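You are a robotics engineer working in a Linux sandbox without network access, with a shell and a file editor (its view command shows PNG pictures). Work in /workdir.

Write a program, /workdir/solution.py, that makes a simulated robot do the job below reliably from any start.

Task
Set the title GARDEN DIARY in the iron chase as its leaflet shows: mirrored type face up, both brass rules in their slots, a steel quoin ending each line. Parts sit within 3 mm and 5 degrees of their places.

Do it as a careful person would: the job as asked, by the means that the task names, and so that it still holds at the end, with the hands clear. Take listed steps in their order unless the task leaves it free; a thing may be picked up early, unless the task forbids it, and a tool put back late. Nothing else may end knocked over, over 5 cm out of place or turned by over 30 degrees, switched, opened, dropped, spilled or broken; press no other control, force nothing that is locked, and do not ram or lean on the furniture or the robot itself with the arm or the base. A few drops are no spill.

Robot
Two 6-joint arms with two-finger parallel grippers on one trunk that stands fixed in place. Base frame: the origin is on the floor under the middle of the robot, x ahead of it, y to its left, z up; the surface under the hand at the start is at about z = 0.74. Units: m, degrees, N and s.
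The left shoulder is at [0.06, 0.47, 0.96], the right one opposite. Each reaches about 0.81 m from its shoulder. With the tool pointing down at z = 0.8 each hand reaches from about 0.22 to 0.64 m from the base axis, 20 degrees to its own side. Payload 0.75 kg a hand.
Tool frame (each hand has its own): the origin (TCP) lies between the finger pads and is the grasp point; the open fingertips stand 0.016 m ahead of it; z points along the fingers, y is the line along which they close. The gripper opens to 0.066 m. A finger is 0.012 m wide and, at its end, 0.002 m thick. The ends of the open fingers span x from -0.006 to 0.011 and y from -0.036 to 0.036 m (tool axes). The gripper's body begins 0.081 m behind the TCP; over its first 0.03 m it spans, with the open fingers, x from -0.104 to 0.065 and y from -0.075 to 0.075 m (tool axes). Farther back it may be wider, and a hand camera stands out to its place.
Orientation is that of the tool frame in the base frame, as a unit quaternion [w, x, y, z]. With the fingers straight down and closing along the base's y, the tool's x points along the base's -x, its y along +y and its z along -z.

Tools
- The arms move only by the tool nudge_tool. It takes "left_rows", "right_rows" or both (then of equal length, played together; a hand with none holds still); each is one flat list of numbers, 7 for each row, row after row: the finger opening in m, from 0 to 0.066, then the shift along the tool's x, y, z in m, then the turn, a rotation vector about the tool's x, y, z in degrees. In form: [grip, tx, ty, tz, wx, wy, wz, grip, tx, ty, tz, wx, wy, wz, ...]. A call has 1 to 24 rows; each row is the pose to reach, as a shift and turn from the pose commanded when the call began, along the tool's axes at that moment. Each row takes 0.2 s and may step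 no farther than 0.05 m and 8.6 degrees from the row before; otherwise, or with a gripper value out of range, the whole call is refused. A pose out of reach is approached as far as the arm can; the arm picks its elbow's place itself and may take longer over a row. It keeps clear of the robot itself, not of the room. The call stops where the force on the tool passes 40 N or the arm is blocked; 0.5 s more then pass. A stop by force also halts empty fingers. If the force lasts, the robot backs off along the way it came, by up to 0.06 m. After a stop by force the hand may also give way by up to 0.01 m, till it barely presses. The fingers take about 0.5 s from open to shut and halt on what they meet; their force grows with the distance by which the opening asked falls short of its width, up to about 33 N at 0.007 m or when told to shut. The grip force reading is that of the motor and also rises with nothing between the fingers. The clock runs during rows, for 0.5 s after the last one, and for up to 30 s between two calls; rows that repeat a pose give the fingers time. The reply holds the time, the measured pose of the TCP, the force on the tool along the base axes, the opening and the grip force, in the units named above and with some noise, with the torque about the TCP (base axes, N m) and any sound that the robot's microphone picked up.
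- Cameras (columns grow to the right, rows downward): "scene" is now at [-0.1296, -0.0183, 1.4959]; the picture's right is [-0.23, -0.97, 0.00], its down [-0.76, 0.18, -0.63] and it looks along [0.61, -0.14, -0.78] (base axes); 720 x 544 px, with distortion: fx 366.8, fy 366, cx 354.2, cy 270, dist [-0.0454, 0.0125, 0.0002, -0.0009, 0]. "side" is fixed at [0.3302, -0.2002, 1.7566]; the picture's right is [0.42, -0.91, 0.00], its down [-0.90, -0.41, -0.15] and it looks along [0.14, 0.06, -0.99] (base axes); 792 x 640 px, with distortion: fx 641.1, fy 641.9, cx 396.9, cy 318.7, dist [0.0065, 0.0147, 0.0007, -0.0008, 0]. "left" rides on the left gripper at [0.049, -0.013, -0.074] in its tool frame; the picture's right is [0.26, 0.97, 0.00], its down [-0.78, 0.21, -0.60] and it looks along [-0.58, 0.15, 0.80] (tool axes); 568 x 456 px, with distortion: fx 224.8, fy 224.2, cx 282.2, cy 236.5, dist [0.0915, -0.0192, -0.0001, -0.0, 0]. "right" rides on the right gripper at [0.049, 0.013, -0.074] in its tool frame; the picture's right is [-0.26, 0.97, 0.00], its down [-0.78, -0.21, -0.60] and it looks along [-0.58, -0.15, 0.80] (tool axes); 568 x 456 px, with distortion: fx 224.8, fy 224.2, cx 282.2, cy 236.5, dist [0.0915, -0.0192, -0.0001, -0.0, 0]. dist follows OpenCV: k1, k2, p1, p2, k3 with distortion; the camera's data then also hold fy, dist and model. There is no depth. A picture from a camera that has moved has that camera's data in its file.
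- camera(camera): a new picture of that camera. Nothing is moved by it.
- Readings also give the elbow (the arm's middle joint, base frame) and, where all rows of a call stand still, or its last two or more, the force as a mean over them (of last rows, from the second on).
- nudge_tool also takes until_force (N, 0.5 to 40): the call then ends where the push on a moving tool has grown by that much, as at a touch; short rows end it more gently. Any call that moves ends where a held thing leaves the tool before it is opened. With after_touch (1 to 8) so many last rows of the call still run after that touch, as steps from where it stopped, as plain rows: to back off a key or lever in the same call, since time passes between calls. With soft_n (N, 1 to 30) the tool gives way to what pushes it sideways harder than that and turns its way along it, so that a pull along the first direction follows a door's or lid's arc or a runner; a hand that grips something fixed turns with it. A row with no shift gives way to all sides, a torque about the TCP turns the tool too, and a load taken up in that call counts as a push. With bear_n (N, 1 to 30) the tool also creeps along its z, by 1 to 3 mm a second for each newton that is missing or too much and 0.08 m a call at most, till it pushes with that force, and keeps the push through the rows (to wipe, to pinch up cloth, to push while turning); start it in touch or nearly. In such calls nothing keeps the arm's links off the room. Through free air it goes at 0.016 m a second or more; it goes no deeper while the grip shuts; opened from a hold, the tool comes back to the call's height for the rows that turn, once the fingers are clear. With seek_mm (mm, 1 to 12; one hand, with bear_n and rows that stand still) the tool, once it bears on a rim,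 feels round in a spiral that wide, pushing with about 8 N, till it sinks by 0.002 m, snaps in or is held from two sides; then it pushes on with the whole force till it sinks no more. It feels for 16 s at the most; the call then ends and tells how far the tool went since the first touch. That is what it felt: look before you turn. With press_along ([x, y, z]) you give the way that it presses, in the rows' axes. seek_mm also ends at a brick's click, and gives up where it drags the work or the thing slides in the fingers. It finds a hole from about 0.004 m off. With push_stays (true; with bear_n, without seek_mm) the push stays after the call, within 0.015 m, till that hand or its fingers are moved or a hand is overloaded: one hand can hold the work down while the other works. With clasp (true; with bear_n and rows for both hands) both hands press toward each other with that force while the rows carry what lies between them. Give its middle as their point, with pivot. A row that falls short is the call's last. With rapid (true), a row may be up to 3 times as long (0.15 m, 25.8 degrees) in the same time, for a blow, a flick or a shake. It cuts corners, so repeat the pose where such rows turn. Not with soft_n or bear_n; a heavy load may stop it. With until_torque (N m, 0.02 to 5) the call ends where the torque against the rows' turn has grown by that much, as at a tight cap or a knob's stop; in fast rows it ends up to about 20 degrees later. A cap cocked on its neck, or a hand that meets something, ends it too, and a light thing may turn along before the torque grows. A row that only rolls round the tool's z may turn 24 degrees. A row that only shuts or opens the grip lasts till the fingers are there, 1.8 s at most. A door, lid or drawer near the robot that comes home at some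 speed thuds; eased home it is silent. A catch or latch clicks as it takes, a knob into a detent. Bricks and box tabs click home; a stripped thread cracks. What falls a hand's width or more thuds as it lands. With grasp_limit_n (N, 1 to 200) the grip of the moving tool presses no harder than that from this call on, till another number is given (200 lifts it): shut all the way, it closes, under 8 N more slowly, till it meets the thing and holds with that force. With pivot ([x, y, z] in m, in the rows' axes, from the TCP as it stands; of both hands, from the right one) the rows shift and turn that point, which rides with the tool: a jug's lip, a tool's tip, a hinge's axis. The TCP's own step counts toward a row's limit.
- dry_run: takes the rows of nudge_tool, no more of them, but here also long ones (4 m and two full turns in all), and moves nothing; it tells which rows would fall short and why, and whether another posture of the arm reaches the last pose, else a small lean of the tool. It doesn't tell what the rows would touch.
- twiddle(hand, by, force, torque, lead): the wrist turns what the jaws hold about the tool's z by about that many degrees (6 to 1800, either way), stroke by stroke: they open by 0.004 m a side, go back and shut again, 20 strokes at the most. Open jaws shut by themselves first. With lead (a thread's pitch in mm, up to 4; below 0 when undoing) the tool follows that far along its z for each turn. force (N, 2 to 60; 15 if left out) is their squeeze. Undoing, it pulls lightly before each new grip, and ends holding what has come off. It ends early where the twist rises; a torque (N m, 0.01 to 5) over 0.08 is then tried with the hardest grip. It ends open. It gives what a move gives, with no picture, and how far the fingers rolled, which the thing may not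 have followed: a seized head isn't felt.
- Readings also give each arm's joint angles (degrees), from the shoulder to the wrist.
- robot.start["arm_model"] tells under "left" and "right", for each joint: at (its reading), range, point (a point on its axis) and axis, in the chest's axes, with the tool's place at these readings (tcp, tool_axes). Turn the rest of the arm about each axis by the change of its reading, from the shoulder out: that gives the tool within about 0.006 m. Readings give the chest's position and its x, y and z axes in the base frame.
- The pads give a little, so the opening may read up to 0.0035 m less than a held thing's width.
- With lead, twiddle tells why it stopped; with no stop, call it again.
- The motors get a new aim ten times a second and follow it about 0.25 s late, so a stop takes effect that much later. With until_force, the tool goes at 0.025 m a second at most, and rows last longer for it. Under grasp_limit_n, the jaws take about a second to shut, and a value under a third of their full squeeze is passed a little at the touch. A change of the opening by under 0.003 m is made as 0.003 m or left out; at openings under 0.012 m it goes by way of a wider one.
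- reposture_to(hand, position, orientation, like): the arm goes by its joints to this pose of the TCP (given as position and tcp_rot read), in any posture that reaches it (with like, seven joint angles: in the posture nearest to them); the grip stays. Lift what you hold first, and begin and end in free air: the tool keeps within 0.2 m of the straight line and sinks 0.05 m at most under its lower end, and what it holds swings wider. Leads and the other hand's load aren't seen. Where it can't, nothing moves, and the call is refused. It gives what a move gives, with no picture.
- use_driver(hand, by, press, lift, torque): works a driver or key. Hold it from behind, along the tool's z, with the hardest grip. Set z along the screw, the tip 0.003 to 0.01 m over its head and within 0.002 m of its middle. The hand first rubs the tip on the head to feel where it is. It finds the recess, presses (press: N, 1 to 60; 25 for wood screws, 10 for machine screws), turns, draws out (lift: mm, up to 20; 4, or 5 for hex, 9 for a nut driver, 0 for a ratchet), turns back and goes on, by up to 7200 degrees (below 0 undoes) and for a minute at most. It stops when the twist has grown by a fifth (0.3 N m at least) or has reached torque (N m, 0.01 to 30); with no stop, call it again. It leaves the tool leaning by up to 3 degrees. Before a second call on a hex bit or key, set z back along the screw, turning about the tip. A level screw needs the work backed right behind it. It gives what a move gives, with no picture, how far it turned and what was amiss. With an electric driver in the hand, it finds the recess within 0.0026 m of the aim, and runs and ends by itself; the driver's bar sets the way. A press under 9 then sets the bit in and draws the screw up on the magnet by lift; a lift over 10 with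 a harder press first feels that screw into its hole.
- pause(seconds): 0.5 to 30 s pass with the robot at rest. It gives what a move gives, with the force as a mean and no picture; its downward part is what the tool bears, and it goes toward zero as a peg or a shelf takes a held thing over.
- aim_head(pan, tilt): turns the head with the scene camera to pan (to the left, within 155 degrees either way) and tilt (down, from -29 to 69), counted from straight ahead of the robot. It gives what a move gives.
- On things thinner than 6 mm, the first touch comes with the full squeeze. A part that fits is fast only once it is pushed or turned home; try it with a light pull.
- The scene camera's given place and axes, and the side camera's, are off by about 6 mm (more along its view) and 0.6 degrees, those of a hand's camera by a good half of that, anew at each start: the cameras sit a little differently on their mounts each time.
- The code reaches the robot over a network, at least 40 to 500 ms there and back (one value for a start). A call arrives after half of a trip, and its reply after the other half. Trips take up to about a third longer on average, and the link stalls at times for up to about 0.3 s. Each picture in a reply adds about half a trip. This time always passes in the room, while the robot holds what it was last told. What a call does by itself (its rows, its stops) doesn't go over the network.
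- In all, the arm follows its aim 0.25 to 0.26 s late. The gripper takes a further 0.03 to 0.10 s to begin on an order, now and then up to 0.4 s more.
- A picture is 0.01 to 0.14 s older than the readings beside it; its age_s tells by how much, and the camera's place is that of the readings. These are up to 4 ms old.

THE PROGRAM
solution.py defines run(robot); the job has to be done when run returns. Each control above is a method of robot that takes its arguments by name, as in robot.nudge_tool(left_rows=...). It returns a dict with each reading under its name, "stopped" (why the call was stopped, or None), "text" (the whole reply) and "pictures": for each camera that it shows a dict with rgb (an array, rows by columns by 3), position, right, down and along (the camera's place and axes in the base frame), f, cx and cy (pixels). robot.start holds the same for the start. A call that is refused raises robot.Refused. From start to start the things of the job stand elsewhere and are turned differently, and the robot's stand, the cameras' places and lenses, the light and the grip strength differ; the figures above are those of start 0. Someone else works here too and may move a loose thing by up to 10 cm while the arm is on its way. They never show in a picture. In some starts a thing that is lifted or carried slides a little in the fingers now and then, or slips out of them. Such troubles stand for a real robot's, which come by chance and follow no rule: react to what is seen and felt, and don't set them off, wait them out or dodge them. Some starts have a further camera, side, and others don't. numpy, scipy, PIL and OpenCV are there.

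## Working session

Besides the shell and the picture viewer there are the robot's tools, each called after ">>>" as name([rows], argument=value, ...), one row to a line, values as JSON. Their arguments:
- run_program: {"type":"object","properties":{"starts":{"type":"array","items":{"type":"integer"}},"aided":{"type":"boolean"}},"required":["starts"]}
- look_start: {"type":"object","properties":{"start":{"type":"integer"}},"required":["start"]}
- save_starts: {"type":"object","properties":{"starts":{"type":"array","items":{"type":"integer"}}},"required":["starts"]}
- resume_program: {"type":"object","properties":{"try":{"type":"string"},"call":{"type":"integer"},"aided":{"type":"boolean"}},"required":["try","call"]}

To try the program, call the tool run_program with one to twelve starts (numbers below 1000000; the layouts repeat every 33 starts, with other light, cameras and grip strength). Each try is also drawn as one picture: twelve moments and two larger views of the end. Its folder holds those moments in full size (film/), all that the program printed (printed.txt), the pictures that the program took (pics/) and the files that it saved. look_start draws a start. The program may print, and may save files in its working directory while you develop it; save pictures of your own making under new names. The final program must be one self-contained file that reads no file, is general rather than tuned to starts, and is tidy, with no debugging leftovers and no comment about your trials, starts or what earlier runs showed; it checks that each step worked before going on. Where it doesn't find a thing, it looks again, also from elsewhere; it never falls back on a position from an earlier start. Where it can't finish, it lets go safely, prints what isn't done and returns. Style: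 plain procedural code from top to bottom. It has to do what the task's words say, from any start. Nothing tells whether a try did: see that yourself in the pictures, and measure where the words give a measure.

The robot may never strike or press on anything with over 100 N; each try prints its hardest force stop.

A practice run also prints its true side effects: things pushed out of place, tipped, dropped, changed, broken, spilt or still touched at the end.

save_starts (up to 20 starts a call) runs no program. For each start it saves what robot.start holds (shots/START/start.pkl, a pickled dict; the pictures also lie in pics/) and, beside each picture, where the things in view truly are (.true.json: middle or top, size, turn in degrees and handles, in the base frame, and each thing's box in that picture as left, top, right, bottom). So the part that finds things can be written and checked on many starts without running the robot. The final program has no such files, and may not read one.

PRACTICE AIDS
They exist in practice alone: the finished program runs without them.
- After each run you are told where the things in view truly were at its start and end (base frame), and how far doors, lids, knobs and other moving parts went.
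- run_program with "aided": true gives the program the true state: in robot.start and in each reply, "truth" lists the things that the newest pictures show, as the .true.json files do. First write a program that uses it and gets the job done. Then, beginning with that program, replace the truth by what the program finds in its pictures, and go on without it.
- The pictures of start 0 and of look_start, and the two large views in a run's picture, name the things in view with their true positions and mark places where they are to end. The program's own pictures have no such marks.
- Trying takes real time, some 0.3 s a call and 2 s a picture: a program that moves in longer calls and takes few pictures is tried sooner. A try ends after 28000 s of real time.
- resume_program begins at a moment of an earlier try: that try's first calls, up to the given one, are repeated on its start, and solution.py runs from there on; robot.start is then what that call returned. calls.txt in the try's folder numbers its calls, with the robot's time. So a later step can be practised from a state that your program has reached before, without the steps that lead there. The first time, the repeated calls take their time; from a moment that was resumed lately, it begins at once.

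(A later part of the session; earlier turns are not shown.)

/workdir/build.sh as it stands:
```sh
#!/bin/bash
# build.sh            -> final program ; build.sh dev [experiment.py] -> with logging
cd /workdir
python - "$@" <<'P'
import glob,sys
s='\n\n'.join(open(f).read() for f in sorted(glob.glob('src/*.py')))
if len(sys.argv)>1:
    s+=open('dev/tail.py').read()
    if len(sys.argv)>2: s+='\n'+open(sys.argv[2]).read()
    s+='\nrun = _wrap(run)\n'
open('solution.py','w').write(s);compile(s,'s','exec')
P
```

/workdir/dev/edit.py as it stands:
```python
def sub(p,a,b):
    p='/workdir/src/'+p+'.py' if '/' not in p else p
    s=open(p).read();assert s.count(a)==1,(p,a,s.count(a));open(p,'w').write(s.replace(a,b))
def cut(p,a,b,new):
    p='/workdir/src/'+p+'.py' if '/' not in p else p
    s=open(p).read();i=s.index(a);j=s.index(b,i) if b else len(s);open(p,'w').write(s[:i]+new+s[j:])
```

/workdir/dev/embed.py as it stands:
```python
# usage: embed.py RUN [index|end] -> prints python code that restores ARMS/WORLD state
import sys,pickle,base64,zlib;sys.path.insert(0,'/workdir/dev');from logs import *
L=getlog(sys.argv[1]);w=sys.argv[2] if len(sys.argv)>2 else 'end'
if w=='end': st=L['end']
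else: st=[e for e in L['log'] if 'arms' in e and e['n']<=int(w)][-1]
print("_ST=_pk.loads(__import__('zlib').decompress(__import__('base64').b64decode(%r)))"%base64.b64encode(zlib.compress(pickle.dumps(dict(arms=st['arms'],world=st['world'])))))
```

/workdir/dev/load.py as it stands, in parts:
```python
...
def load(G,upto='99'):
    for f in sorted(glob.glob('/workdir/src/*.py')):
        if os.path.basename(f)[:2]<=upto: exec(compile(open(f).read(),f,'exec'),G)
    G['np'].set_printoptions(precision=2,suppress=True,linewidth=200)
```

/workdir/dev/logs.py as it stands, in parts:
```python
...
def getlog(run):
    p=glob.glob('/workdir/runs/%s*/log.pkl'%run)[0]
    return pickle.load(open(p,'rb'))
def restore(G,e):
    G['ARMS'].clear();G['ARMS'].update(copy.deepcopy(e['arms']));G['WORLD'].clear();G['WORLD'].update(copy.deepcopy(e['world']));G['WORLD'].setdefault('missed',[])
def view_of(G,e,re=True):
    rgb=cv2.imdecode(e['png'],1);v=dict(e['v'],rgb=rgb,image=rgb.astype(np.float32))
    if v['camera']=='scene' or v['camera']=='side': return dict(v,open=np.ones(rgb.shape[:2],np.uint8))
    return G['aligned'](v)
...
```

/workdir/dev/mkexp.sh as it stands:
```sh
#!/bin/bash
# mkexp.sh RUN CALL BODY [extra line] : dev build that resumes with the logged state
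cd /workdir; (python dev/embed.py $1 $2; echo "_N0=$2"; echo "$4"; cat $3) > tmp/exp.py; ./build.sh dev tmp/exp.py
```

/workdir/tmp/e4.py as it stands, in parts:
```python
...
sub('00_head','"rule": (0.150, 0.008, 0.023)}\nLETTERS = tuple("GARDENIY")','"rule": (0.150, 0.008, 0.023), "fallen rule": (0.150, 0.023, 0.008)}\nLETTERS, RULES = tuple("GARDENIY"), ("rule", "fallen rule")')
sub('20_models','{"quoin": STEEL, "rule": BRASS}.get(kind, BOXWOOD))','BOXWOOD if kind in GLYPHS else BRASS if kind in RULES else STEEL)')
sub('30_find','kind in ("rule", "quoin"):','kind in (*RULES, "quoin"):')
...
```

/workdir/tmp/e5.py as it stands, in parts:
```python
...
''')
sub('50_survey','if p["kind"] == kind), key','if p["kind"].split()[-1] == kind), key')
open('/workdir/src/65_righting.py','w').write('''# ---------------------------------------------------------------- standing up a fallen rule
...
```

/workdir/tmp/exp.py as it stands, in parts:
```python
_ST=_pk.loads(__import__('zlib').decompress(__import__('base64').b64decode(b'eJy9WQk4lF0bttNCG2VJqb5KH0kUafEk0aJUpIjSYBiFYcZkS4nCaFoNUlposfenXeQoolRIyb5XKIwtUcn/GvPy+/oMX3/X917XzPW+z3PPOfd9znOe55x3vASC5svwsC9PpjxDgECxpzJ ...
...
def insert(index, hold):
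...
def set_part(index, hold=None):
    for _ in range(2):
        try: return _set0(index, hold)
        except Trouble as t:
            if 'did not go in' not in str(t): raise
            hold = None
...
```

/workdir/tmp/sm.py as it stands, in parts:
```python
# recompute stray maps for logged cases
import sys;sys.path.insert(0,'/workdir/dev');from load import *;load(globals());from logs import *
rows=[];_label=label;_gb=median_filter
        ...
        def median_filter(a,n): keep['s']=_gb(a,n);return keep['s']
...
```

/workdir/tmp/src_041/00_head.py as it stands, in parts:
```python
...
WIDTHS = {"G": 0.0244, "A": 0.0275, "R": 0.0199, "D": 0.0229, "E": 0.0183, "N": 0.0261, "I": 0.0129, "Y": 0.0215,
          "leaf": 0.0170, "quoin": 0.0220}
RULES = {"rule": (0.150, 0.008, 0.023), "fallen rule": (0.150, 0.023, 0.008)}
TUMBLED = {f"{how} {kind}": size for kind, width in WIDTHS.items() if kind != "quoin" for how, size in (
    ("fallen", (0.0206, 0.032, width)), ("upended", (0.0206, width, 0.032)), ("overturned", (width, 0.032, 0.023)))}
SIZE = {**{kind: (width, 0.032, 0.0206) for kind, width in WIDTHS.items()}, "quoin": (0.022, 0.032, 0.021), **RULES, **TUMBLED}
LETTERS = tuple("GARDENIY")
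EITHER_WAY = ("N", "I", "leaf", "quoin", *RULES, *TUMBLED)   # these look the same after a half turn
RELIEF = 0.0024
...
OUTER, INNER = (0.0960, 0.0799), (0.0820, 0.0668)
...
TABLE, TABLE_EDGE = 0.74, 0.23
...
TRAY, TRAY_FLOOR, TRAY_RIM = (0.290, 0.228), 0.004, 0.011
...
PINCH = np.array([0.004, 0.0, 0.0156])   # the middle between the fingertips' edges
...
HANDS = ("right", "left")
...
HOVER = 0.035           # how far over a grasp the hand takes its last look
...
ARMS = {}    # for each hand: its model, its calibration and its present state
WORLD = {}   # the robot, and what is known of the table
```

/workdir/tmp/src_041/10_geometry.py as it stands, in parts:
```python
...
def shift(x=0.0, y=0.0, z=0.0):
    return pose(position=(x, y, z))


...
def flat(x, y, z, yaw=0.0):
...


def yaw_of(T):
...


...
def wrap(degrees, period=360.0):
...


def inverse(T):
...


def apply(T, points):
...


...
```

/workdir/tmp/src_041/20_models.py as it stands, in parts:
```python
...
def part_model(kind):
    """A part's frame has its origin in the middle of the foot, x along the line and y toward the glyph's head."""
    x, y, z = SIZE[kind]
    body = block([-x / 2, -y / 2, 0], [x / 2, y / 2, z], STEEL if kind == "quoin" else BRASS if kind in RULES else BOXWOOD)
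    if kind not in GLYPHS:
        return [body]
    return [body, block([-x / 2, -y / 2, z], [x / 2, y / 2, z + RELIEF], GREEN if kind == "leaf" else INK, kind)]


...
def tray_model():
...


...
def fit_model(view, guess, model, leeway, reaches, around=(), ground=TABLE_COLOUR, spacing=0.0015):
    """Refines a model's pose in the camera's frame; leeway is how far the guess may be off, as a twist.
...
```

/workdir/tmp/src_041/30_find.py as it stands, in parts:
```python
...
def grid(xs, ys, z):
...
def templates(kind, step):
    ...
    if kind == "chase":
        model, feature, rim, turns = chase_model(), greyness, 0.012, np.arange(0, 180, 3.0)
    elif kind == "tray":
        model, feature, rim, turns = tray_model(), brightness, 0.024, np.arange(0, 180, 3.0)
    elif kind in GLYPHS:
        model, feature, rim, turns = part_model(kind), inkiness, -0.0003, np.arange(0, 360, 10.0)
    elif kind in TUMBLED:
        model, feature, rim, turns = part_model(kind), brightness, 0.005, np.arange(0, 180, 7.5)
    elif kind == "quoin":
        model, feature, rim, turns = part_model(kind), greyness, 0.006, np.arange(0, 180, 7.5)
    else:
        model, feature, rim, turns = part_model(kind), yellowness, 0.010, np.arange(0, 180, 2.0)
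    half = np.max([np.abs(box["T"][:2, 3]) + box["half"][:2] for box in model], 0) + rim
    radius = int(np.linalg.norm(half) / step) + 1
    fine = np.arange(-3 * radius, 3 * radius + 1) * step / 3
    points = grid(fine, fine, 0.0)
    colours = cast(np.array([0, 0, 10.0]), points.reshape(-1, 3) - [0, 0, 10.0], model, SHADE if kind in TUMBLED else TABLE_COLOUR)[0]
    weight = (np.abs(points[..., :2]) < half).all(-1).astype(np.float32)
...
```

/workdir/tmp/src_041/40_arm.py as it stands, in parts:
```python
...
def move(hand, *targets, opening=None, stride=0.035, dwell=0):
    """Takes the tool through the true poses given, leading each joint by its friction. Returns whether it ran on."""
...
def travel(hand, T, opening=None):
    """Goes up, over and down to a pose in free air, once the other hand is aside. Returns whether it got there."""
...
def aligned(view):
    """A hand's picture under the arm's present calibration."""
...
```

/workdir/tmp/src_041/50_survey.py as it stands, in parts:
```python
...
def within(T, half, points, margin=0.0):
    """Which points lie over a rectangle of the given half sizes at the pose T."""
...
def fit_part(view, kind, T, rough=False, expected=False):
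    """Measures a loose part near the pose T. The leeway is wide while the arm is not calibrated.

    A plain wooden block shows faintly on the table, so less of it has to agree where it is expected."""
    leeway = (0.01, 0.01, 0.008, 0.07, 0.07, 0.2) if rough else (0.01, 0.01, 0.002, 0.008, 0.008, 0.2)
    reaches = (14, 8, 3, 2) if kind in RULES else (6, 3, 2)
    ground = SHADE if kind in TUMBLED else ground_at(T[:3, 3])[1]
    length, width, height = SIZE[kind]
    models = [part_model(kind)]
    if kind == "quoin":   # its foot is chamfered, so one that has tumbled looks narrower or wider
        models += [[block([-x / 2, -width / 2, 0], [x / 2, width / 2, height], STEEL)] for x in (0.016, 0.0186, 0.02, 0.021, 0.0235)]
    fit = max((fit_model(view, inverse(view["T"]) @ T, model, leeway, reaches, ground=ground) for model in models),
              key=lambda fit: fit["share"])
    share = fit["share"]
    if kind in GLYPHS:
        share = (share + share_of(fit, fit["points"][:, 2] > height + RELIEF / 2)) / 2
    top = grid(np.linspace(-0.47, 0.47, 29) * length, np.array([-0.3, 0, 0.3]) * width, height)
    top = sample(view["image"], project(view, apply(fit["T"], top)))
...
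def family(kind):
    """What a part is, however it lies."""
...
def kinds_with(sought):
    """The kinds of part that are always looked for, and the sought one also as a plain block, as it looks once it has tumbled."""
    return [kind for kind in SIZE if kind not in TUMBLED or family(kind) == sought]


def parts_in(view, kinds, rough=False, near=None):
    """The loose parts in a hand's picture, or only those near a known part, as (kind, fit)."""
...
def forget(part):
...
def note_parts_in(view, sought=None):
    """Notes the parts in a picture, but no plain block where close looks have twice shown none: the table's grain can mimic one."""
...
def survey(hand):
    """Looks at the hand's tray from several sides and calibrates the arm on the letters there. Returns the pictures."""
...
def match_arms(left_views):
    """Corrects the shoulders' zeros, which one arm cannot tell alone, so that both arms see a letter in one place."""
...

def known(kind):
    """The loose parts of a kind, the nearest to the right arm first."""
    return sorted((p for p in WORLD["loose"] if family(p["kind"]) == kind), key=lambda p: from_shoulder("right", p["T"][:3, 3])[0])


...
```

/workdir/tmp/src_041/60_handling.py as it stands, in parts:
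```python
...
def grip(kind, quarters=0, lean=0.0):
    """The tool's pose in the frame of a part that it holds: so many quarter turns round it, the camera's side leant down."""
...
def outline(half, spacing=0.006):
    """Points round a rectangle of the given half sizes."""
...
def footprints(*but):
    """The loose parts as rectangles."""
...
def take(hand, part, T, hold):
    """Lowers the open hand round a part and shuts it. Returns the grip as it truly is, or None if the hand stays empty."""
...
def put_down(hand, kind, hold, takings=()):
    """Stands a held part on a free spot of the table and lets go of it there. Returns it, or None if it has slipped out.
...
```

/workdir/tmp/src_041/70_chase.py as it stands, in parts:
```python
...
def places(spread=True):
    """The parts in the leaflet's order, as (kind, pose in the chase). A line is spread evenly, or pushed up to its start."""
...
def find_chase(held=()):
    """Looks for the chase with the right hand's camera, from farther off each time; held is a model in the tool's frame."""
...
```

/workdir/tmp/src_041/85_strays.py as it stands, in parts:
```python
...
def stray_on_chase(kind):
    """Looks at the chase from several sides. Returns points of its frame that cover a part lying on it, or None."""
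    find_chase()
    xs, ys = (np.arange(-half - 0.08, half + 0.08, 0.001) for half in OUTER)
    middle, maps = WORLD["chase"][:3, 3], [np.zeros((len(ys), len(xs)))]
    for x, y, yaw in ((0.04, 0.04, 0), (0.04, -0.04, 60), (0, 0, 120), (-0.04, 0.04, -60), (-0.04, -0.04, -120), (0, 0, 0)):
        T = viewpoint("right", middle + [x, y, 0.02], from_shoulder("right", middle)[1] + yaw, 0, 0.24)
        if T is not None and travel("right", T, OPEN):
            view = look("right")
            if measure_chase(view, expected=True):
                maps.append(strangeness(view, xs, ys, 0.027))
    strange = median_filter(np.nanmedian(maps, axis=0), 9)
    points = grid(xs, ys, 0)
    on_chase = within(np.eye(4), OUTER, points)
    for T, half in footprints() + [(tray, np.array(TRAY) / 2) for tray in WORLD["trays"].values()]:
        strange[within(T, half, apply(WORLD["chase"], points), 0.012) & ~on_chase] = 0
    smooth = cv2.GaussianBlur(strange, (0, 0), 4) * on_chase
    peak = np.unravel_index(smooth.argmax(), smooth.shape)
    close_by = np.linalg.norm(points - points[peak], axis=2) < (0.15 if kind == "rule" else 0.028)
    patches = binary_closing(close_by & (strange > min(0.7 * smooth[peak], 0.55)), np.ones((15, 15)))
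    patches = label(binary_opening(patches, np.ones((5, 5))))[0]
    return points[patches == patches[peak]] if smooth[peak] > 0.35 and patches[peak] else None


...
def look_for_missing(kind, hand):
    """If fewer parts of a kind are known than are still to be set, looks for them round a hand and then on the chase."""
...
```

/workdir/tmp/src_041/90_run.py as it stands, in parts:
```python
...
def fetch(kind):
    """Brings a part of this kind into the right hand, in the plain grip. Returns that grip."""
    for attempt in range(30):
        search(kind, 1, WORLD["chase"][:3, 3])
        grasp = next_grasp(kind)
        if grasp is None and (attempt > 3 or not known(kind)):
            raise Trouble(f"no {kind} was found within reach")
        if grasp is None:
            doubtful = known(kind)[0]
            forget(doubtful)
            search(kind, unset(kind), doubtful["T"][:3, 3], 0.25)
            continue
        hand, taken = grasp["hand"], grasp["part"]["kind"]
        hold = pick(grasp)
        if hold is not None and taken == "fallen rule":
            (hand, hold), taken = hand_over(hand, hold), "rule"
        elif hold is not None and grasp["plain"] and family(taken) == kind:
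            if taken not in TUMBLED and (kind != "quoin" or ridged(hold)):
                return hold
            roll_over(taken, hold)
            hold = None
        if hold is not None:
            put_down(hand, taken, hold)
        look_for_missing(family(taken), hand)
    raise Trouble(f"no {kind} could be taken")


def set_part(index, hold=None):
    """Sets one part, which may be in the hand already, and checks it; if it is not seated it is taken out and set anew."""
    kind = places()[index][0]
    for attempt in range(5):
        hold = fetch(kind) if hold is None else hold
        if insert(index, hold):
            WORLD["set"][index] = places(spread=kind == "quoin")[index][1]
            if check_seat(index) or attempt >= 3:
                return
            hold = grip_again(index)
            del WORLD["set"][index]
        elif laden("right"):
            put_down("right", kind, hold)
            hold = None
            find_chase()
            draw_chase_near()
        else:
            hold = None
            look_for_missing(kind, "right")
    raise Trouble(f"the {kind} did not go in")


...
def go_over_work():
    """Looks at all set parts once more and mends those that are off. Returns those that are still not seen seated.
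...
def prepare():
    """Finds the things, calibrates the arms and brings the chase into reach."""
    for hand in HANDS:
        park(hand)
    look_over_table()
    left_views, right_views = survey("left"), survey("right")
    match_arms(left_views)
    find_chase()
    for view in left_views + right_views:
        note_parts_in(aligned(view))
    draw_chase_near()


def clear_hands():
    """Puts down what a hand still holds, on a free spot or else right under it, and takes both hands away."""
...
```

```bash
cd /workdir && export OPENBLAS_NUM_THREADS=1 && rm -rf tmp/src_041 && cp -r src tmp/src_041 && cat > tmp/replay_body.py <<'E'
def run(robot):
    ARMS.update(_ST['arms']); WORLD.update(_ST['world']); WORLD.update(robot=robot); WORLD.setdefault('missed', [])
    try:
        look_for_missing(*_LOST)
        for index in range(len(places())):
            if index not in WORLD['set']: set_part(index)
        print('undone', go_over_work())
    except Trouble as t: print('TROUBLE', t)
    clear_hands()
E
python dev/tr.py 035_start279 400 407 | head -20; python dev/tr.py 035_start266 456 461 | head; dev/mkexp.sh 035_start279 405 tmp/replay_body.py '_LOST=("quoin","right")'
```

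```text
401 < settle True
402 < pick (3.4,0.0,29.0|0.0 ln179.8)
404 VIEW right
404 < ridged True
404 < fetch (3.4,0.0,29.0|0.0 ln179.8)
404 > insert 15 (3.4,0.0,29.0|0.0 ln179.8)
405 STOP stopped in row 8 (right hand): the held thing left the tool; the commanded pose is now the measured one
405 < insert False
405 > search quoin 2
457 < settle True
458 < pick (-0.0,-4.3,28.9|90.0 ln150.2)
458 > put_down left quoin
459 STOP stopped in row 16 (left hand): the held thing left the tool; the commanded pose is now the measured one
459 < put_down None
459 > search quoin 1
461 VIEW left
461 < search None
461 > search quoin 1
461 < search None
```

>>> resume_program(try="035_start279", call=405)

```text
start 279: the program ran to its end; ended at 3235 s after 1091 calls; force stops 0; side effects: none; picture: runs/042_start279/film.png
truly, at the start (base frame, m): iron chase middle [0.514, -0.145, 0.748], turned -92.0 degrees; letter g type middle [0.527, 0.102, 0.756], turned -89.0 degrees; letter a type middle [0.473, -0.331, 0.756], turned -100.0 degrees; letter r type middle [0.601, 0.055, 0.756], turned -91.0 degrees; letter d type middle [0.537, -0.39, 0.756], turned -89.0 degrees; letter e type middle [0.454, 0.148, 0.756], turned -80.0 degrees; letter n type middle [0.401, -0.38, 0.756], turned -95.0 degrees; leaf ornament middle [0.397, -0.434, 0.756], turned -101.0 degrees; letter d type middle [0.466, 0.041, 0.756], turned -84.0 degrees; letter i type middle [0.541, -0.336, 0.756], turned -90.0 degrees; letter a type middle [0.522, 0.155, 0.756], turned -82.0 degrees; letter r type middle [0.465, -0.439, 0.756], turned -96.0 degrees; letter y type middle [0.46, 0.094, 0.756], turned -84.0 degrees; leaf ornament middle [0.469, -0.385, 0.756], turned -96.0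 degrees; brass rule middle [0.483, -0.49, 0.756], turned -4.0 degrees; steel quoin middle [0.533, 0.048, 0.755], turned -88.0 degrees
truly, at the end (base frame, m): iron chase middle [0.425, -0.183, 0.748], turned -100.0 degrees; letter g type middle [0.439, -0.256, 0.758], turned -100.0 degrees; letter a type middle [0.444, -0.231, 0.758], turned -100.0 degrees; letter r type middle [0.4, -0.169, 0.758], turned -100.0 degrees; letter d type middle [0.452, -0.186, 0.758], turned -100.0 degrees; letter e type middle [0.455, -0.166, 0.758], turned -100.0 degrees; letter n type middle [0.459, -0.144, 0.758], turned -100.0 degrees; leaf ornament middle [0.385, -0.25, 0.758], turned -100.0 degrees; letter d type middle [0.388, -0.23, 0.758], turned -100.0 degrees; letter i type middle [0.391, -0.212, 0.758], turned -100.0 degrees; letter a type middle [0.395, -0.192, 0.758], turned -100.0 degrees; letter r type middle [0.448, -0.207, 0.758], turned -100.0 degrees; letter y type middle [0.403, -0.148, 0.758], turned -100.0 degrees; leaf ornament middle [0.407, -0.129, 0.758], turned -100.0 degrees; brass rule middle [0.486, -0.194, 0.758], turned -100.0 degrees; steel quoin middle [0.464, -0.118, 0.757], turned -100.0 degrees
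STOPPED 1026 stopped in row 4 (right hand): the held thing left the tool; the commanded pose is now the measured one
TROUBLE no quoin was found within reach
calls 1496 pics 430 real 1618 cpu 426
```

```bash
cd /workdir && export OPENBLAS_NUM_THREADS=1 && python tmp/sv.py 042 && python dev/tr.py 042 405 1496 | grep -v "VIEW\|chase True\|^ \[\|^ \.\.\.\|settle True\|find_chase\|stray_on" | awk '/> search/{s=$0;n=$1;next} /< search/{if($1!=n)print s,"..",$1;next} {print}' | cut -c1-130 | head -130
```

```text
474 501 quoin views 7 (929, array([97.32, -3.04])) ['[95.13 -0.51 31.2 ] 82 gap 0.0', '[96.51 -0.16 17.43] 172 gap 0.0']
552 578 quoin views 7 (897, array([97.85, -3.49])) ['[97.25  0.37 27.09] 84 gap 0.0', '[93.26 -1.75 19.12] 174 gap 0.0']
629 651 quoin views 7 (1005, array([96.34, -4.92])) ['[91.28 -1.85 29.96] -87 gap 0.0']
703 724 quoin views 7 (1018, array([96.48, -3.95])) ['[92.35 -1.87 28.1 ] 94 gap 0.0']
785 806 quoin views 7 (1000, array([96.27, -4.89])) ['[92.8  -1.52 28.03] 93 gap 0.0']
857 878 quoin views 7 (999, array([96.55, -4.83])) ['[92.21 -0.44 28.25] 95 gap 0.0']
925 951 quoin views 7 (1003, array([95.63, 19.53])) ['[96.45 14.53 30.97] 101 gap 0.0', '[102.13  23.11  18.43] -170 gap 0.0']
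998 1019 quoin views 7 (1145, array([90.01, 19.81])) ['[69.66 13.7  41.12] 96 gap 0.0']
1086 1107 quoin views 7 (1133, array([90.03, 17.56])) ['[93.45 12.15 26.82] 128 gap 0.0']
1158 1185 quoin views 7 (497, array([96.59, 30.17])) ['[96.78 30.5  32.04] -86 gap 0.0', '[96.18 30.79 18.87] 168 gap 0.0']
1236 1263 quoin views 7 (556, array([97.66, 15.08])) ['[97.8  14.63 31.64] -86 gap 0.0', '[98.01 14.51 19.03] 169 gap 0.0']
1314 1340 quoin views 7 (580, array([97.8 ,  9.87])) ['[97.28 11.43 31.71] 93 gap 0.0', '[100.03  10.34  19.23] -12 gap 0.0']
405 > search quoin 2 .. 474
474 > clear_chase quoin
501 > search quoin 2 .. 552
552 > clear_chase quoin
578 > search quoin 2 .. 629
629 > clear_chase quoin
651 > search quoin 2 .. 703
703 > clear_chase quoin
724 > set_part 15
724 > fetch quoin
724 > pick left quoin(539.1,53.3,744.0|-87.7 ln0.0) ln20
731 < pick (-9.1,0.0,26.2|180.0 ln160.2)
731 > put_down left quoin
735 < put_down quoin(292.7,-49.4,740.0|-90.0 ln0.0)
735 > search quoin 2 .. 785
785 > clear_chase quoin
806 > search quoin 2 .. 857
857 > clear_chase quoin
878 > search quoin 2 .. 925
925 > clear_chase quoin
951 > search quoin 2 .. 998
998 > clear_chase quoin
1019 > pick right quoin(292.7,-49.4,740.0|-90.0 ln0.0) ln0 plain
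1025 < pick (3.5,0.0,28.7|0.0 ln179.8)
1026 STOP stopped in row 4 (right hand): the held thing left the tool; the commanded pose is now the measured one
1026 < ridged False
1026 > roll_over quoin (3.5,0.0,28.7|0.0 ln179.8)
1026 > put_down right quoin
1026 < put_down None
1026 < roll_over None
1026 > search quoin 2 .. 1086
1086 > clear_chase quoin
1107 > search quoin 2 .. 1158
1158 > clear_chase quoin
1185 > search quoin 2 .. 1236
1236 > clear_chase quoin
1263 > search quoin 2 .. 1314
1314 > clear_chase quoin
1340 > pick right quoin(291.2,-49.7,740.0|-83.5 ln0.0) ln0 plain
1346 < pick (3.0,0.0,28.7|0.0 ln179.3)
1348 < ridged True
1348 < fetch (3.0,0.0,28.7|0.0 ln179.3)
1348 > insert 15 (3.0,0.0,28.7|0.0 ln179.3)
1350 < held [ 0.   0.   1.8  0.  -1.1  0. ]
1356 < insert True
1357 < measure_seat (-70.6,27.5,4.8|-0.4 ln0.9)
1357 < check_seat True
1357 < set_part None
1357 > set_part 16
1357 > fetch quoin
1357 > search quoin 1 .. 1493
```

View /workdir/tmp/a.png

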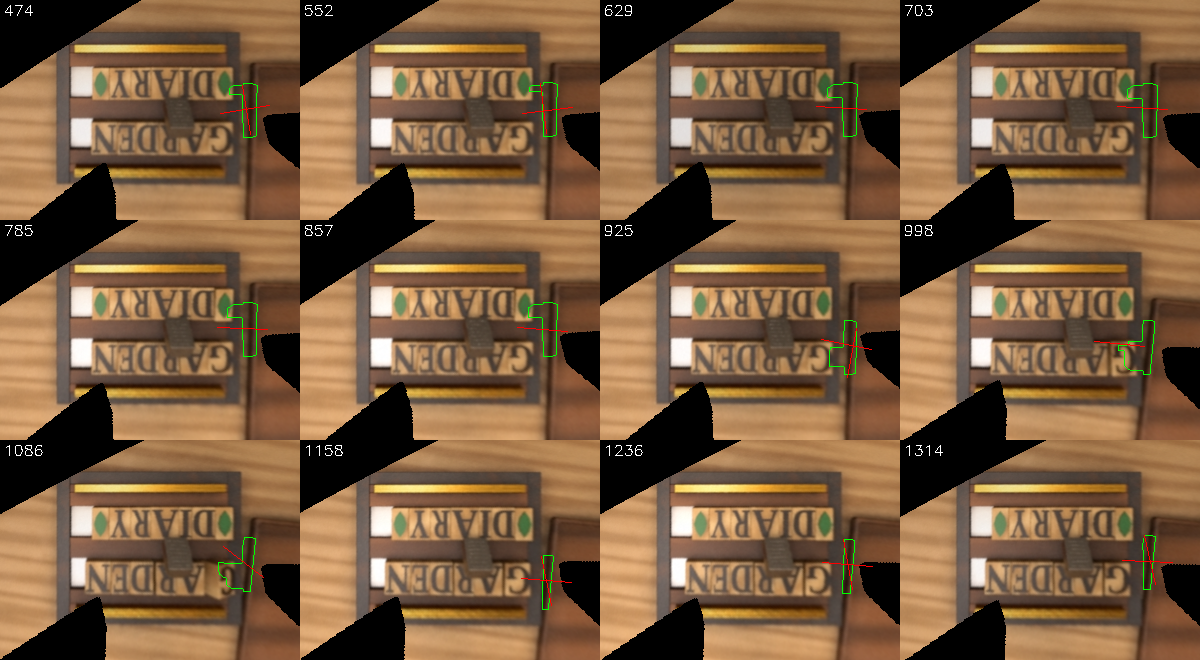

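```bash
cd /workdir && export OPENBLAS_NUM_THREADS=1 && python - <<'E'
import sys;sys.path.insert(0,'/workdir/dev');from load import *;load(globals());from logs import *
L=getlog('042')['log'];e=[e for e in L if e['k']=='view' and e['n']>=478][0];restore(globals(),e)
P=apply(inverse(WORLD['chase'])@WORLD['trays']['right'],outline(np.array(TRAY)/2));print(P[np.abs(P[:,1])<0.03][:,:2].min(0)*1000, WORLD['trays']['right'][:3,3],WORLD['chase'][:3,3])
from edit import *
cut('85_strays','    strange = median_filter','    peak = np.unravel','''    strange, points = median_filter(np.nanmedian(maps, axis=0), 9), grid(xs, ys, 0)
    on_chase, on_table = within(np.eye(4), OUTER, points, -0.005), apply(WORLD["chase"], points)
    for T, half in footprints() + [(tray, np.array(TRAY) / 2) for tray in WORLD["trays"].values()]:
        strange[within(T, half, on_table, 0.025) & ~on_chase] = 0
    for T in (other["T"] for other in WORLD["missed"] if other["kind"] == "stray"):
        on_chase &= ~within(T, (0.012, 0.012), on_table)
    smooth = cv2.GaussianBlur(strange * on_chase, (0, 0), 4)
''')
sub('85_strays','''            put_down("right", kind, hold)
            break
        move("right", shift(z=0.045) @ T, stride=0.01)
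        ceiling = T[2, 3] - 0.004   # the fingers have met over it
    return True''','''            put_down("right", kind, hold)
            return True
        move("right", shift(z=0.045) @ T, stride=0.01)
        ceiling = T[2, 3] - 0.004   # the fingers have met over it
    WORLD["missed"].append(dict(kind="stray", T=WORLD["chase"] @ shift(*points.mean(0))))
    return True''')
E
python tmp/sm.py 036:496:864 037:389:670:779 039:942:1232 040 041 042:474:925:1158 2>&1 | tail -5
```

```text
[117.97 -26.96] [ 0.49 -0.41  0.74] [ 0.44 -0.18  0.74]
```

View /workdir/tmp/a.png

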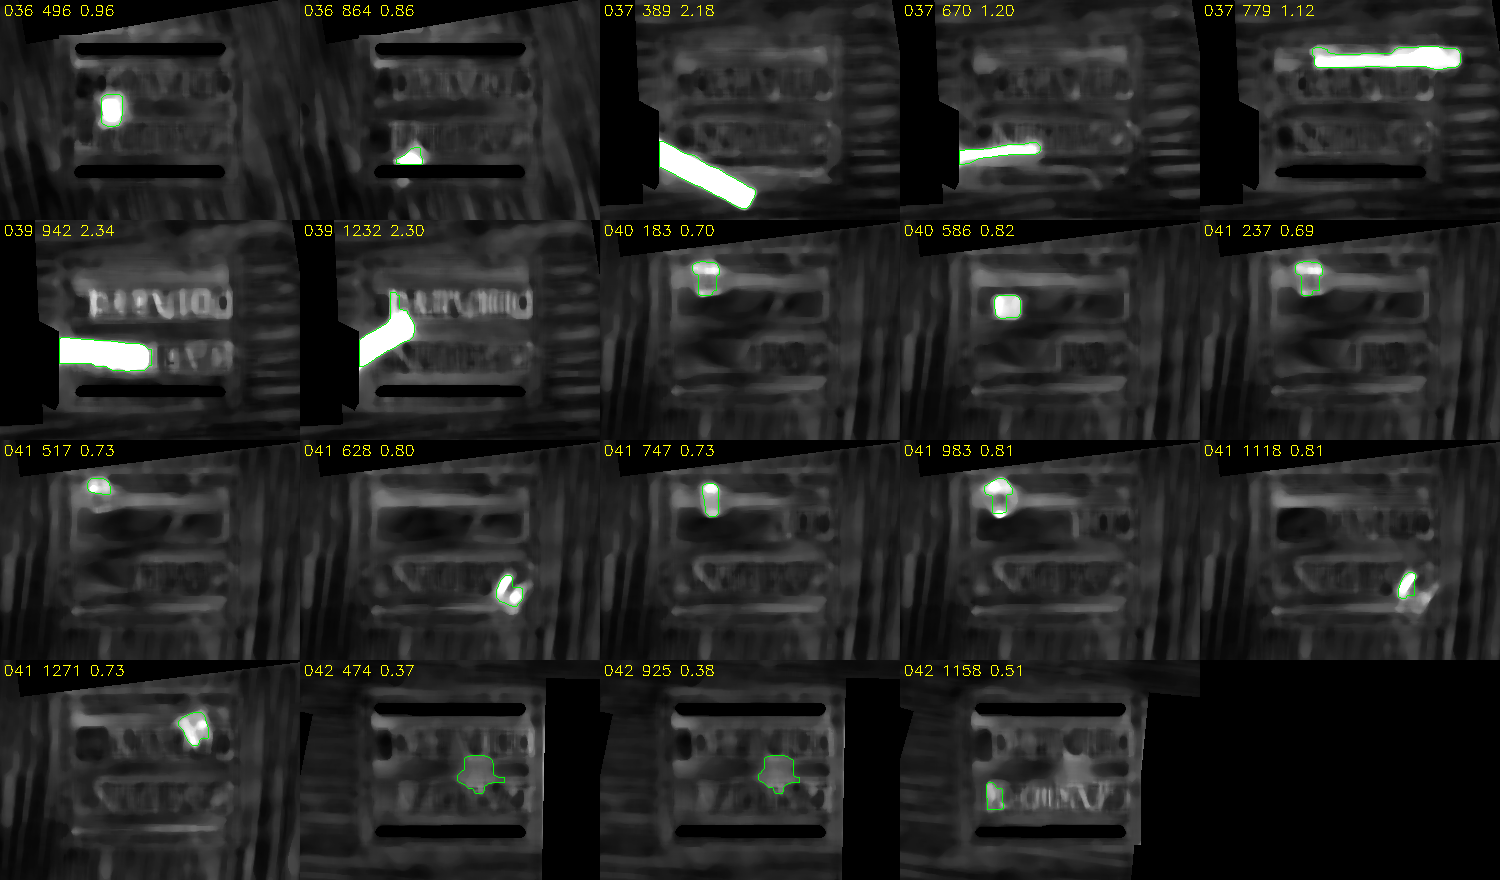

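```bash
cd /workdir && export OPENBLAS_NUM_THREADS=1 && sed -i 's/smooth\[peak\] > 0.35/smooth[peak] > 0.3/' src/85_strays.py && cat > tmp/tf.py <<'E'
import sys;sys.path.insert(0,'/workdir/dev');from load import *;load(globals());from logs import *
for r in sorted(x for a in sys.argv[1:] for x in glob.glob('runs/'+a+'*')):
    r=os.path.basename(r);L=getlog(r)['log'];st=[e for e in L if e['k']=='in' and e['name']=='draw_chase_near']
    if not st: continue
    st=st[0];restore(globals(),st);first=[e for e in L if e['k']=='in' and e['name']=='survey'][0]
    drift=(WORLD['chase']-first['world']['chase'])[:2,3]*1000;out=''
    for h in HANDS:
        V=[view_of(globals(),e) for e in L if e['k']=='view' and e['v']['camera']==h and e['n']<st['n']][:7];T0=WORLD['trays'][h];F=[]
        for v in V:
            f=fit_model(v,inverse(v['T'])@T0,tray_model(),(0.015,0.015,0.0005,0.002,0.002,0.03),(24,12,5,3),spacing=0.005)
            if f['count']>30: T=v['T']@f['T'];F.append([*(T-T0)[:2,3]*1000,wrap(yaw_of(T)-yaw_of(T0)),f['share']])
        F=np.array(F);out+=' | %s n%d %s sd %s'%(h,len(F),np.median(F,0).round(1),F.std(0)[:2].round(1)) if len(F) else ' | none'
    print(r[9:],'chase drift',drift.round(),out)
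E
python tmp/tf.py 035 030_start20
```

```text
200 chase drift [0. 0.]  | right n6 [-15.3  -2.5  -0.5   0.8] sd [4.7 2. ] | left n7 [-2.  -0.2  0.1  0.7] sd [5.2 2.6]
203 chase drift [0. 0.]  | right n7 [-10.7  -4.6  -0.3   0.7] sd [5.  2.6] | left n6 [-18.5   2.1   0.6   0.9] sd [5.8 2.9]
204 chase drift [0. 0.]  | right n7 [ 2.8 -9.2 -0.8  0.6] sd [5.4 0.9] | left n7 [9.  3.4 0.8 0.8] sd [4.4 1.6]
205 chase drift [0. 0.]  | right n6 [13.6  2.6 -0.2  0.7] sd [3.6 0.8] | left n7 [ 4.3 11.8  0.3  0.9] sd [3.9 3.1]
206 chase drift [0. 0.]  | right n7 [-4.2  2.2 -0.7  0.8] sd [3.3 2.2] | left n6 [ 6.1 12.7  0.9  0.8] sd [4.5 2.5]
207 chase drift [0. 0.]  | right n5 [-4.3 -4.2 -1.1  0.6] sd [4.3 3.1] | left n7 [11.7 -4.5 -0.2  0.7] sd [5.  2.5]
208 chase drift [0. 0.]  | right n7 [ 8.4 -8.  -0.   0.8] sd [5.7 9.8] | left n6 [2.6 3.5 1.2 0.8] sd [3.3 1.8]
209 chase drift [0. 0.]  | right n7 [ 2.4 -2.9  0.5  0.8] sd [4.1 3.1] | left n7 [-0.4  0.5  0.5  0.8] sd [3.6 2.9]
260 chase drift [9. 2.]  | right n6 [12.7  3.4 -0.1  0.8] sd [3.8 2.1] | left n7 [14.1  3.8 -0.6  0.9] sd [3.6 2.4]
261 chase drift [-13.   0.]  | right n7 [-15.7   3.7  -0.4   0.6] sd [5.5 5.1] | left n7 [-6.1  1.8 -0.5  0.8] sd [4.  2.1]
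262 chase drift [14. -2.]  | right n7 [19.4 -4.5  1.3  0.7] sd [12.9  2.1] | left n7 [18.2  1.9  0.8  0.6] sd [13.3  4.7]
263 chase drift [-19. -13.]  | right n7 [-25.8  -9.5  -0.8   0.7] sd [ 5.9 10.6] | left n6 [-13.8 -12.9  -0.3   0.8] sd [4.1 1.9]
264 chase drift [4. 6.]  | right n7 [2.5 6.1 0.9 0.7] sd [4.2 1.4] | left n6 [1.8 8.1 1.1 0.7] sd [3.9 1.7]
265 chase drift [-12.   7.]  | right n7 [-11.6   9.9  -0.2   0.7] sd [4.7 1.3] | left n7 [-4.3 11.8  1.   0.7] sd [5.3 2.7]
266 chase drift [ 5. -9.]  | right n7 [  4.  -11.9  -0.6   0.7] sd [6.1 2.9] | left n7 [10.9 -2.1  0.6  0.7] sd [2.8 1. ]
267 chase drift [ 4. -3.]  | right n6 [-0.2 -0.6 -0.2  0.7] sd [4.1 4.2] | left n7 [7.3 1.2 0.8 0.8] sd [3.9 2.7]
279 chase drift [ 5. 10.]  | right n7 [14.1  6.2  0.8  0.7] sd [2.7 1.2] | left n7 [12.8 13.7  0.8  0.8] sd [4.7 2.6]
280 chase drift [-5.  3.]  | right n7 [-7.   4.3 -0.   0.6] sd [5.4 1.5] | left n7 [-2.7  7.1  1.3  0.8] sd [5.2 3.1]
288 chase drift [ 10. -10.]  | right n7 [  8.  -13.   -1.6   0.6] sd [4.6 2.7] | left n6 [17.7 -7.6 -0.5  0.6] sd [10.9  1.5]
291 chase drift [ 6. -2.]  | right n7 [ 3.2 -7.2  0.2  0.6] sd [5. 1.] | left n7 [19.7  0.1  0.6  0.8] sd [13.6  2.9]
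```

```bash
cd /workdir && export OPENBLAS_NUM_THREADS=1 && python - <<'E'
import sys;sys.path.insert(0,'dev');from edit import *
sub('50_survey','''def known(kind):''','''def measure_tray(hand, views):
    """Corrects the rough place of a hand's tray, which the head's camera gave, by that hand's pictures."""
    tray, leeway = WORLD["trays"][hand], (0.015, 0.015, 0.0005, 0.002, 0.002, 0.03)
    fits = [fit_model(view, inverse(view["T"]) @ tray, tray_model(), leeway, (24, 12, 5, 3), spacing=0.005) for view in views]
    middles = [(view["T"] @ fit["T"])[:2, 3] for view, fit in zip(views, fits) if fit["count"] > 30]
    if len(middles) >= 3:
        WORLD["trays"][hand] = flat(*np.median(middles, axis=0), TABLE, yaw_of(tray))


def known(kind):''')
sub('90_run','''    left_views, right_views = survey("left"), survey("right")
    match_arms(left_views)
    find_chase()
    for view in left_views + right_views:
        note_parts_in(aligned(view))
''','''    surveys = {hand: survey(hand) for hand in ("left", "right")}
    match_arms(surveys["left"])
    find_chase()
    for hand, views in surveys.items():
        views = [aligned(view) for view in views]
        measure_tray(hand, views)
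        for view in views:
            note_parts_in(view)
''')
E
dev/mkexp.sh 035_start279 405 tmp/replay_body.py '_LOST=("quoin","right")'
```

```text
(no output)
```

>>> resume_program(try="035_start279", call=405)

```text
start 279: the program ran to its end; ended at 1246 s after 210 calls; force stops 0; side effects: none; picture: runs/043_start279/film.png
truly, at the start (base frame, m): iron chase middle [0.514, -0.145, 0.748], turned -92.0 degrees; letter g type middle [0.527, 0.102, 0.756], turned -89.0 degrees; letter a type middle [0.473, -0.331, 0.756], turned -100.0 degrees; letter r type middle [0.601, 0.055, 0.756], turned -91.0 degrees; letter d type middle [0.537, -0.39, 0.756], turned -89.0 degrees; letter e type middle [0.454, 0.148, 0.756], turned -80.0 degrees; letter n type middle [0.401, -0.38, 0.756], turned -95.0 degrees; leaf ornament middle [0.397, -0.434, 0.756], turned -101.0 degrees; letter d type middle [0.466, 0.041, 0.756], turned -84.0 degrees; letter i type middle [0.541, -0.336, 0.756], turned -90.0 degrees; letter a type middle [0.522, 0.155, 0.756], turned -82.0 degrees; letter r type middle [0.465, -0.439, 0.756], turned -96.0 degrees; letter y type middle [0.46, 0.094, 0.756], turned -84.0 degrees; leaf ornament middle [0.469, -0.385, 0.756], turned -96.0 degrees; brass rule middle [0.483, -0.49, 0.756], turned -4.0 degrees; steel quoin middle [0.533, 0.048, 0.755], turned -88.0 degrees
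truly, at the end (base frame, m): iron chase middle [0.432, -0.18, 0.748], turned -96.0 degrees; letter g type middle [0.452, -0.252, 0.758], turned -96.0 degrees; letter a type middle [0.455, -0.227, 0.758], turned -96.0 degrees; letter r type middle [0.406, -0.169, 0.758], turned -96.0 degrees; letter d type middle [0.459, -0.182, 0.758], turned -96.0 degrees; letter e type middle [0.462, -0.161, 0.758], turned -96.0 degrees; letter n type middle [0.464, -0.136, 0.758], turned -96.0 degrees; leaf ornament middle [0.397, -0.25, 0.758], turned -96.0 degrees; letter d type middle [0.399, -0.231, 0.758], turned -96.0 degrees; letter i type middle [0.401, -0.213, 0.758], turned -96.0 degrees; letter a type middle [0.403, -0.193, 0.758], turned -96.0 degrees; letter r type middle [0.457, -0.203, 0.758], turned -96.0 degrees; letter y type middle [0.408, -0.145, 0.758], turned -96.0 degrees; leaf ornament middle [0.41, -0.126, 0.758], turned -96.0 degrees; brass rule middle [0.494, -0.186, 0.758], turned -96.0 degrees; steel quoin middle [0.412, -0.107, 0.757], turned -96.0 degrees
undone []
calls 615 pics 65 real 294 cpu 45
```

```bash
cd /workdir && export OPENBLAS_NUM_THREADS=1 && rm -rf tmp/src_043 && cp -r src tmp/src_043 && python - <<'E'
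import sys;sys.path.insert(0,'dev');from edit import *
sub('00_head','''SIZE = {**{kind: (width, 0.032, 0.0206) for kind, width in WIDTHS.items()}, "quoin": (0.022, 0.032, 0.021), **RULES, **TUMBLED}''',
'''SIZE = {**{kind: (width, 0.032, 0.0206) for kind, width in WIDTHS.items()}, **QUOINS, **RULES, **TUMBLED}''')
sub('00_head','''RULES = {"rule"''','''QUOINS = {"quoin": (0.022, 0.032, 0.021), "upended quoin": (0.021, 0.022, 0.032)}
RULES = {"rule"''')
sub('00_head','("N", "I", "leaf", "quoin", *RULES, *TUMBLED)','("N", "I", "leaf", *QUOINS, *RULES, *TUMBLED)')
sub('20_models','STEEL if kind == "quoin" else','STEEL if kind in QUOINS else')
sub('30_find','elif kind == "quoin":','elif kind in QUOINS:')
sub('50_survey','''    if kind == "quoin":   # its foot''','''    if kind in QUOINS:   # its foot''')
sub('50_survey','''    elif kind == "quoin":
        fit["sure"] = share > 0.72 and fit["count"] > 47 and''','''    elif kind in QUOINS:
        fit["sure"] = share > 0.72 and fit["count"] > 47 and''')
sub('50_survey','''    return [kind for kind in SIZE if kind not in TUMBLED or family(kind) == sought]''','''    return [kind for kind in SIZE if kind in RULES or family(kind) in (kind, sought)]''')
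sub('90_run','''if taken not in TUMBLED and (kind''','''if taken == kind and (kind''')
E
cat > tmp/up_body.py <<'E'
def stand_up():
    hold = fetch('quoin'); leant = grip('quoin', 1, 44)
    part = put_down('right', 'quoin', hold, [leant])
    travel('right', shift(z=HOVER) @ part['T'] @ leant, 0.04)
    print('took', take('right', part, part['T'] @ leant, leant) is not None)
    part = put_down('right', 'upended quoin', shift(z=0.016 - apply(grip('upended quoin', 0, -31), PINCH)[2]) @ grip('upended quoin', 0, -31))
    forget(part); print('stood at', WORLD['robot'].n, part['T'][:2, 3])
    look_for_missing('quoin', 'right'); print([(p['kind'], p['T'][:2, 3]) for p in known('quoin')])
def run(robot):
    ARMS.update(_ST['arms']); WORLD.update(_ST['world']); WORLD.update(robot=robot); WORLD.setdefault('missed', [])
    try:
        for index in (15, 16):
            stand_up(); set_part(index)
        print('undone', go_over_work())
    except Trouble as t: print('TROUBLE', t)
    clear_hands()
E
dev/mkexp.sh 035_start260 356 tmp/up_body.py
```

```text
(no output)
```

>>> resume_program(try="035_start260", call=356)

```text
start 260: the program ran to its end; ended at 1483 s after 390 calls; force stops 0; side effects: none; picture: runs/044_start260/film.png
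truly, at the start (base frame, m): iron chase middle [0.464, -0.147, 0.748], turned 11.0 degrees; letter g type middle [0.4, 0.114, 0.756], turned -102.0 degrees; letter a type middle [0.466, -0.32, 0.756], turned -95.0 degrees; letter r type middle [0.46, 0.052, 0.756], turned -104.0 degrees; letter d type middle [0.535, -0.373, 0.756], turned -84.0 degrees; letter e type middle [0.339, 0.177, 0.756], turned -94.0 degrees; letter n type middle [0.399, -0.375, 0.756], turned -90.0 degrees; leaf ornament middle [0.399, -0.429, 0.756], turned -96.0 degrees; letter d type middle [0.325, 0.07, 0.756], turned -98.0 degrees; letter i type middle [0.534, -0.319, 0.756], turned -85.0 degrees; letter a type middle [0.407, 0.168, 0.756], turned -96.0 degrees; letter r type middle [0.467, -0.428, 0.756], turned -91.0 degrees; letter y type middle [0.332, 0.123, 0.756], turned -98.0 degrees; leaf ornament middle [0.467, -0.374, 0.756], turned -91.0 degrees; brass rule middle [0.49, -0.478, 0.756], turned 1.0 degrees; steel quoin middle [0.392, 0.061, 0.755], turned -102.0 degrees
truly, at the end (base frame, m): iron chase middle [0.427, -0.177, 0.748], turned 11.0 degrees; letter g type middle [0.49, -0.137, 0.758], turned 11.0 degrees; letter a type middle [0.465, -0.142, 0.758], turned 11.0 degrees; letter r type middle [0.423, -0.205, 0.758], turned 11.0 degrees; letter d type middle [0.42, -0.151, 0.758], turned 11.0 degrees; letter e type middle [0.4, -0.154, 0.758], turned 11.0 degrees; letter n type middle [0.376, -0.159, 0.758], turned 11.0 degrees; leaf ornament middle [0.504, -0.19, 0.758], turned 11.0 degrees; letter d type middle [0.484, -0.194, 0.758], turned 11.0 degrees; letter i type middle [0.467, -0.197, 0.758], turned 11.0 degrees; letter a type middle [0.447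, -0.201, 0.758], turned 11.0 degrees; letter r type middle [0.441, -0.146, 0.758], turned 11.0 degrees; letter y type middle [0.4, -0.21, 0.758], turned 11.0 degrees; leaf ornament middle [0.381, -0.214, 0.758], turned 11.0 degrees; brass rule middle [0.414, -0.116, 0.758], turned -169.0 degrees; steel quoin middle [0.362, -0.217, 0.757], turned 11.0 degrees
took True
stood at 378 [ 0.31 -0.26]
[('upended quoin', array([ 0.31, -0.26])), ('quoin', array([0.4 , 0.06]))]
took True
stood at 503 [ 0.31 -0.26]
[('upended quoin', array([ 0.31, -0.26]))]
undone []
calls 746 pics 101 real 476 cpu 67
```

```bash
cd /workdir && export OPENBLAS_NUM_THREADS=1 && python dev/endv.py 044 043 041 039 036 && python dev/tr.py 044 378 680 | grep "pick\|ridged\|roll_over\|insert" | grep -v "< pick (" | cut -c1-100 | head -40; cat > tmp/uq.py <<'E'
import sys;sys.path.insert(0,'/workdir/dev');from load import *;load(globals());from logs import *
from collections import Counter
for r in sorted(x for a in sys.argv[1:] for x in glob.glob('runs/'+a+'*')):
    r=os.path.basename(r);L=getlog(r)['log'];on=False;C=Counter();n=0
    for e in L:
        if e['k']=='in' and e['name']=='fetch': on=e['a'][0]=='quoin'
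        if e['k']=='out' and e['name']=='fetch': on=False
        if on and e['k']=='view' and n<14:
            n+=1;restore(globals(),e);v=view_of(globals(),e)
            for k,f in parts_in(v,list(QUOINS)):
                C[k]+=1
                if k!='quoin': print('  ',r,e['n'],k,'%.2f'%f['share'],f['count'],(v['T']@f['T'])[:3,3]*1000)
    print(r,n,dict(C))
E
python tmp/uq.py 035
```

```text
380 > pick right upended quoin(306.8,-256.2,740.0|-179.8 ln0.0) ln0 plain
385 < pick None
388 > pick right upended quoin(306.9,-256.1,740.0|-0.3 ln0.0) ln0 plain
393 > roll_over upended quoin (4.2,0.0,29.0|0.0 ln179.9)
406 < roll_over None
406 > pick right upended quoin(307.3,-255.8,740.0|0.2 ln0.0) ln0 plain
408 < pick None
408 > pick right quoin(311.4,-255.8,741.0|-89.6 ln0.2) ln0 plain
419 < ridged False
419 > roll_over quoin (4.2,0.0,28.4|0.0 ln179.8)
432 < roll_over None
432 > pick right quoin(308.6,-269.9,740.0|-0.1 ln0.0) ln0 plain
443 < ridged False
443 > roll_over quoin (3.5,0.0,29.2|0.0 ln180.0)
456 < roll_over None
456 > pick right quoin(305.4,-270.0,740.0|0.5 ln0.0) ln0 plain
463 < ridged True
463 > insert 15 (3.8,0.0,28.4|0.0 ln180.0)
470 < insert True
471 > pick right quoin(395.1,63.4,744.0|-101.6 ln0.0) ln20
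483 > pick right quoin(303.7,-268.8,740.0|-0.0 ln0.0) ln0 plain
490 < ridged True
505 > pick right upended quoin(308.3,-256.3,740.0|-179.5 ln0.0) ln0 plain
510 < pick None
513 > pick right upended quoin(308.6,-256.4,740.0|-179.8 ln0.0) ln0 plain
518 < pick None
521 > pick right upended quoin(308.6,-256.5,740.0|-179.9 ln0.0) ln0 plain
526 < pick None
529 > pick right upended quoin(308.5,-256.1,740.0|-179.8 ln0.0) ln0 plain
534 < pick None
539 > pick right upended quoin(311.5,-256.4,740.0|-179.8 ln0.0) ln0 plain
543 < pick None
548 > pick right upended quoin(311.3,-256.1,740.0|-179.0 ln0.0) ln0 plain
552 < pick None
557 > pick right upended quoin(311.6,-256.4,740.0|-178.5 ln0.0) ln0 plain
561 < pick None
566 > pick right upended quoin(311.7,-256.3,740.0|-179.1 ln0.0) ln0 plain
570 < pick None
575 > pick right upended quoin(311.4,-256.2,740.0|-178.8 ln0.0) ln0 plain
579 < pick None
035_start260 5 {'quoin': 3}
035_start261 5 {'quoin': 3}
035_start262 5 {'quoin': 3}
035_start263 5 {'quoin': 3}
035_start264 5 {'quoin': 3}
035_start265 5 {'quoin': 3}
035_start266 14 {'quoin': 10}
035_start267 5 {'quoin': 3}
035_start279 14 {'quoin': 9}
035_start280 5 {'quoin': 3}
035_start288 5 {'quoin': 3}
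035_start291 5 {'quoin': 3}
```

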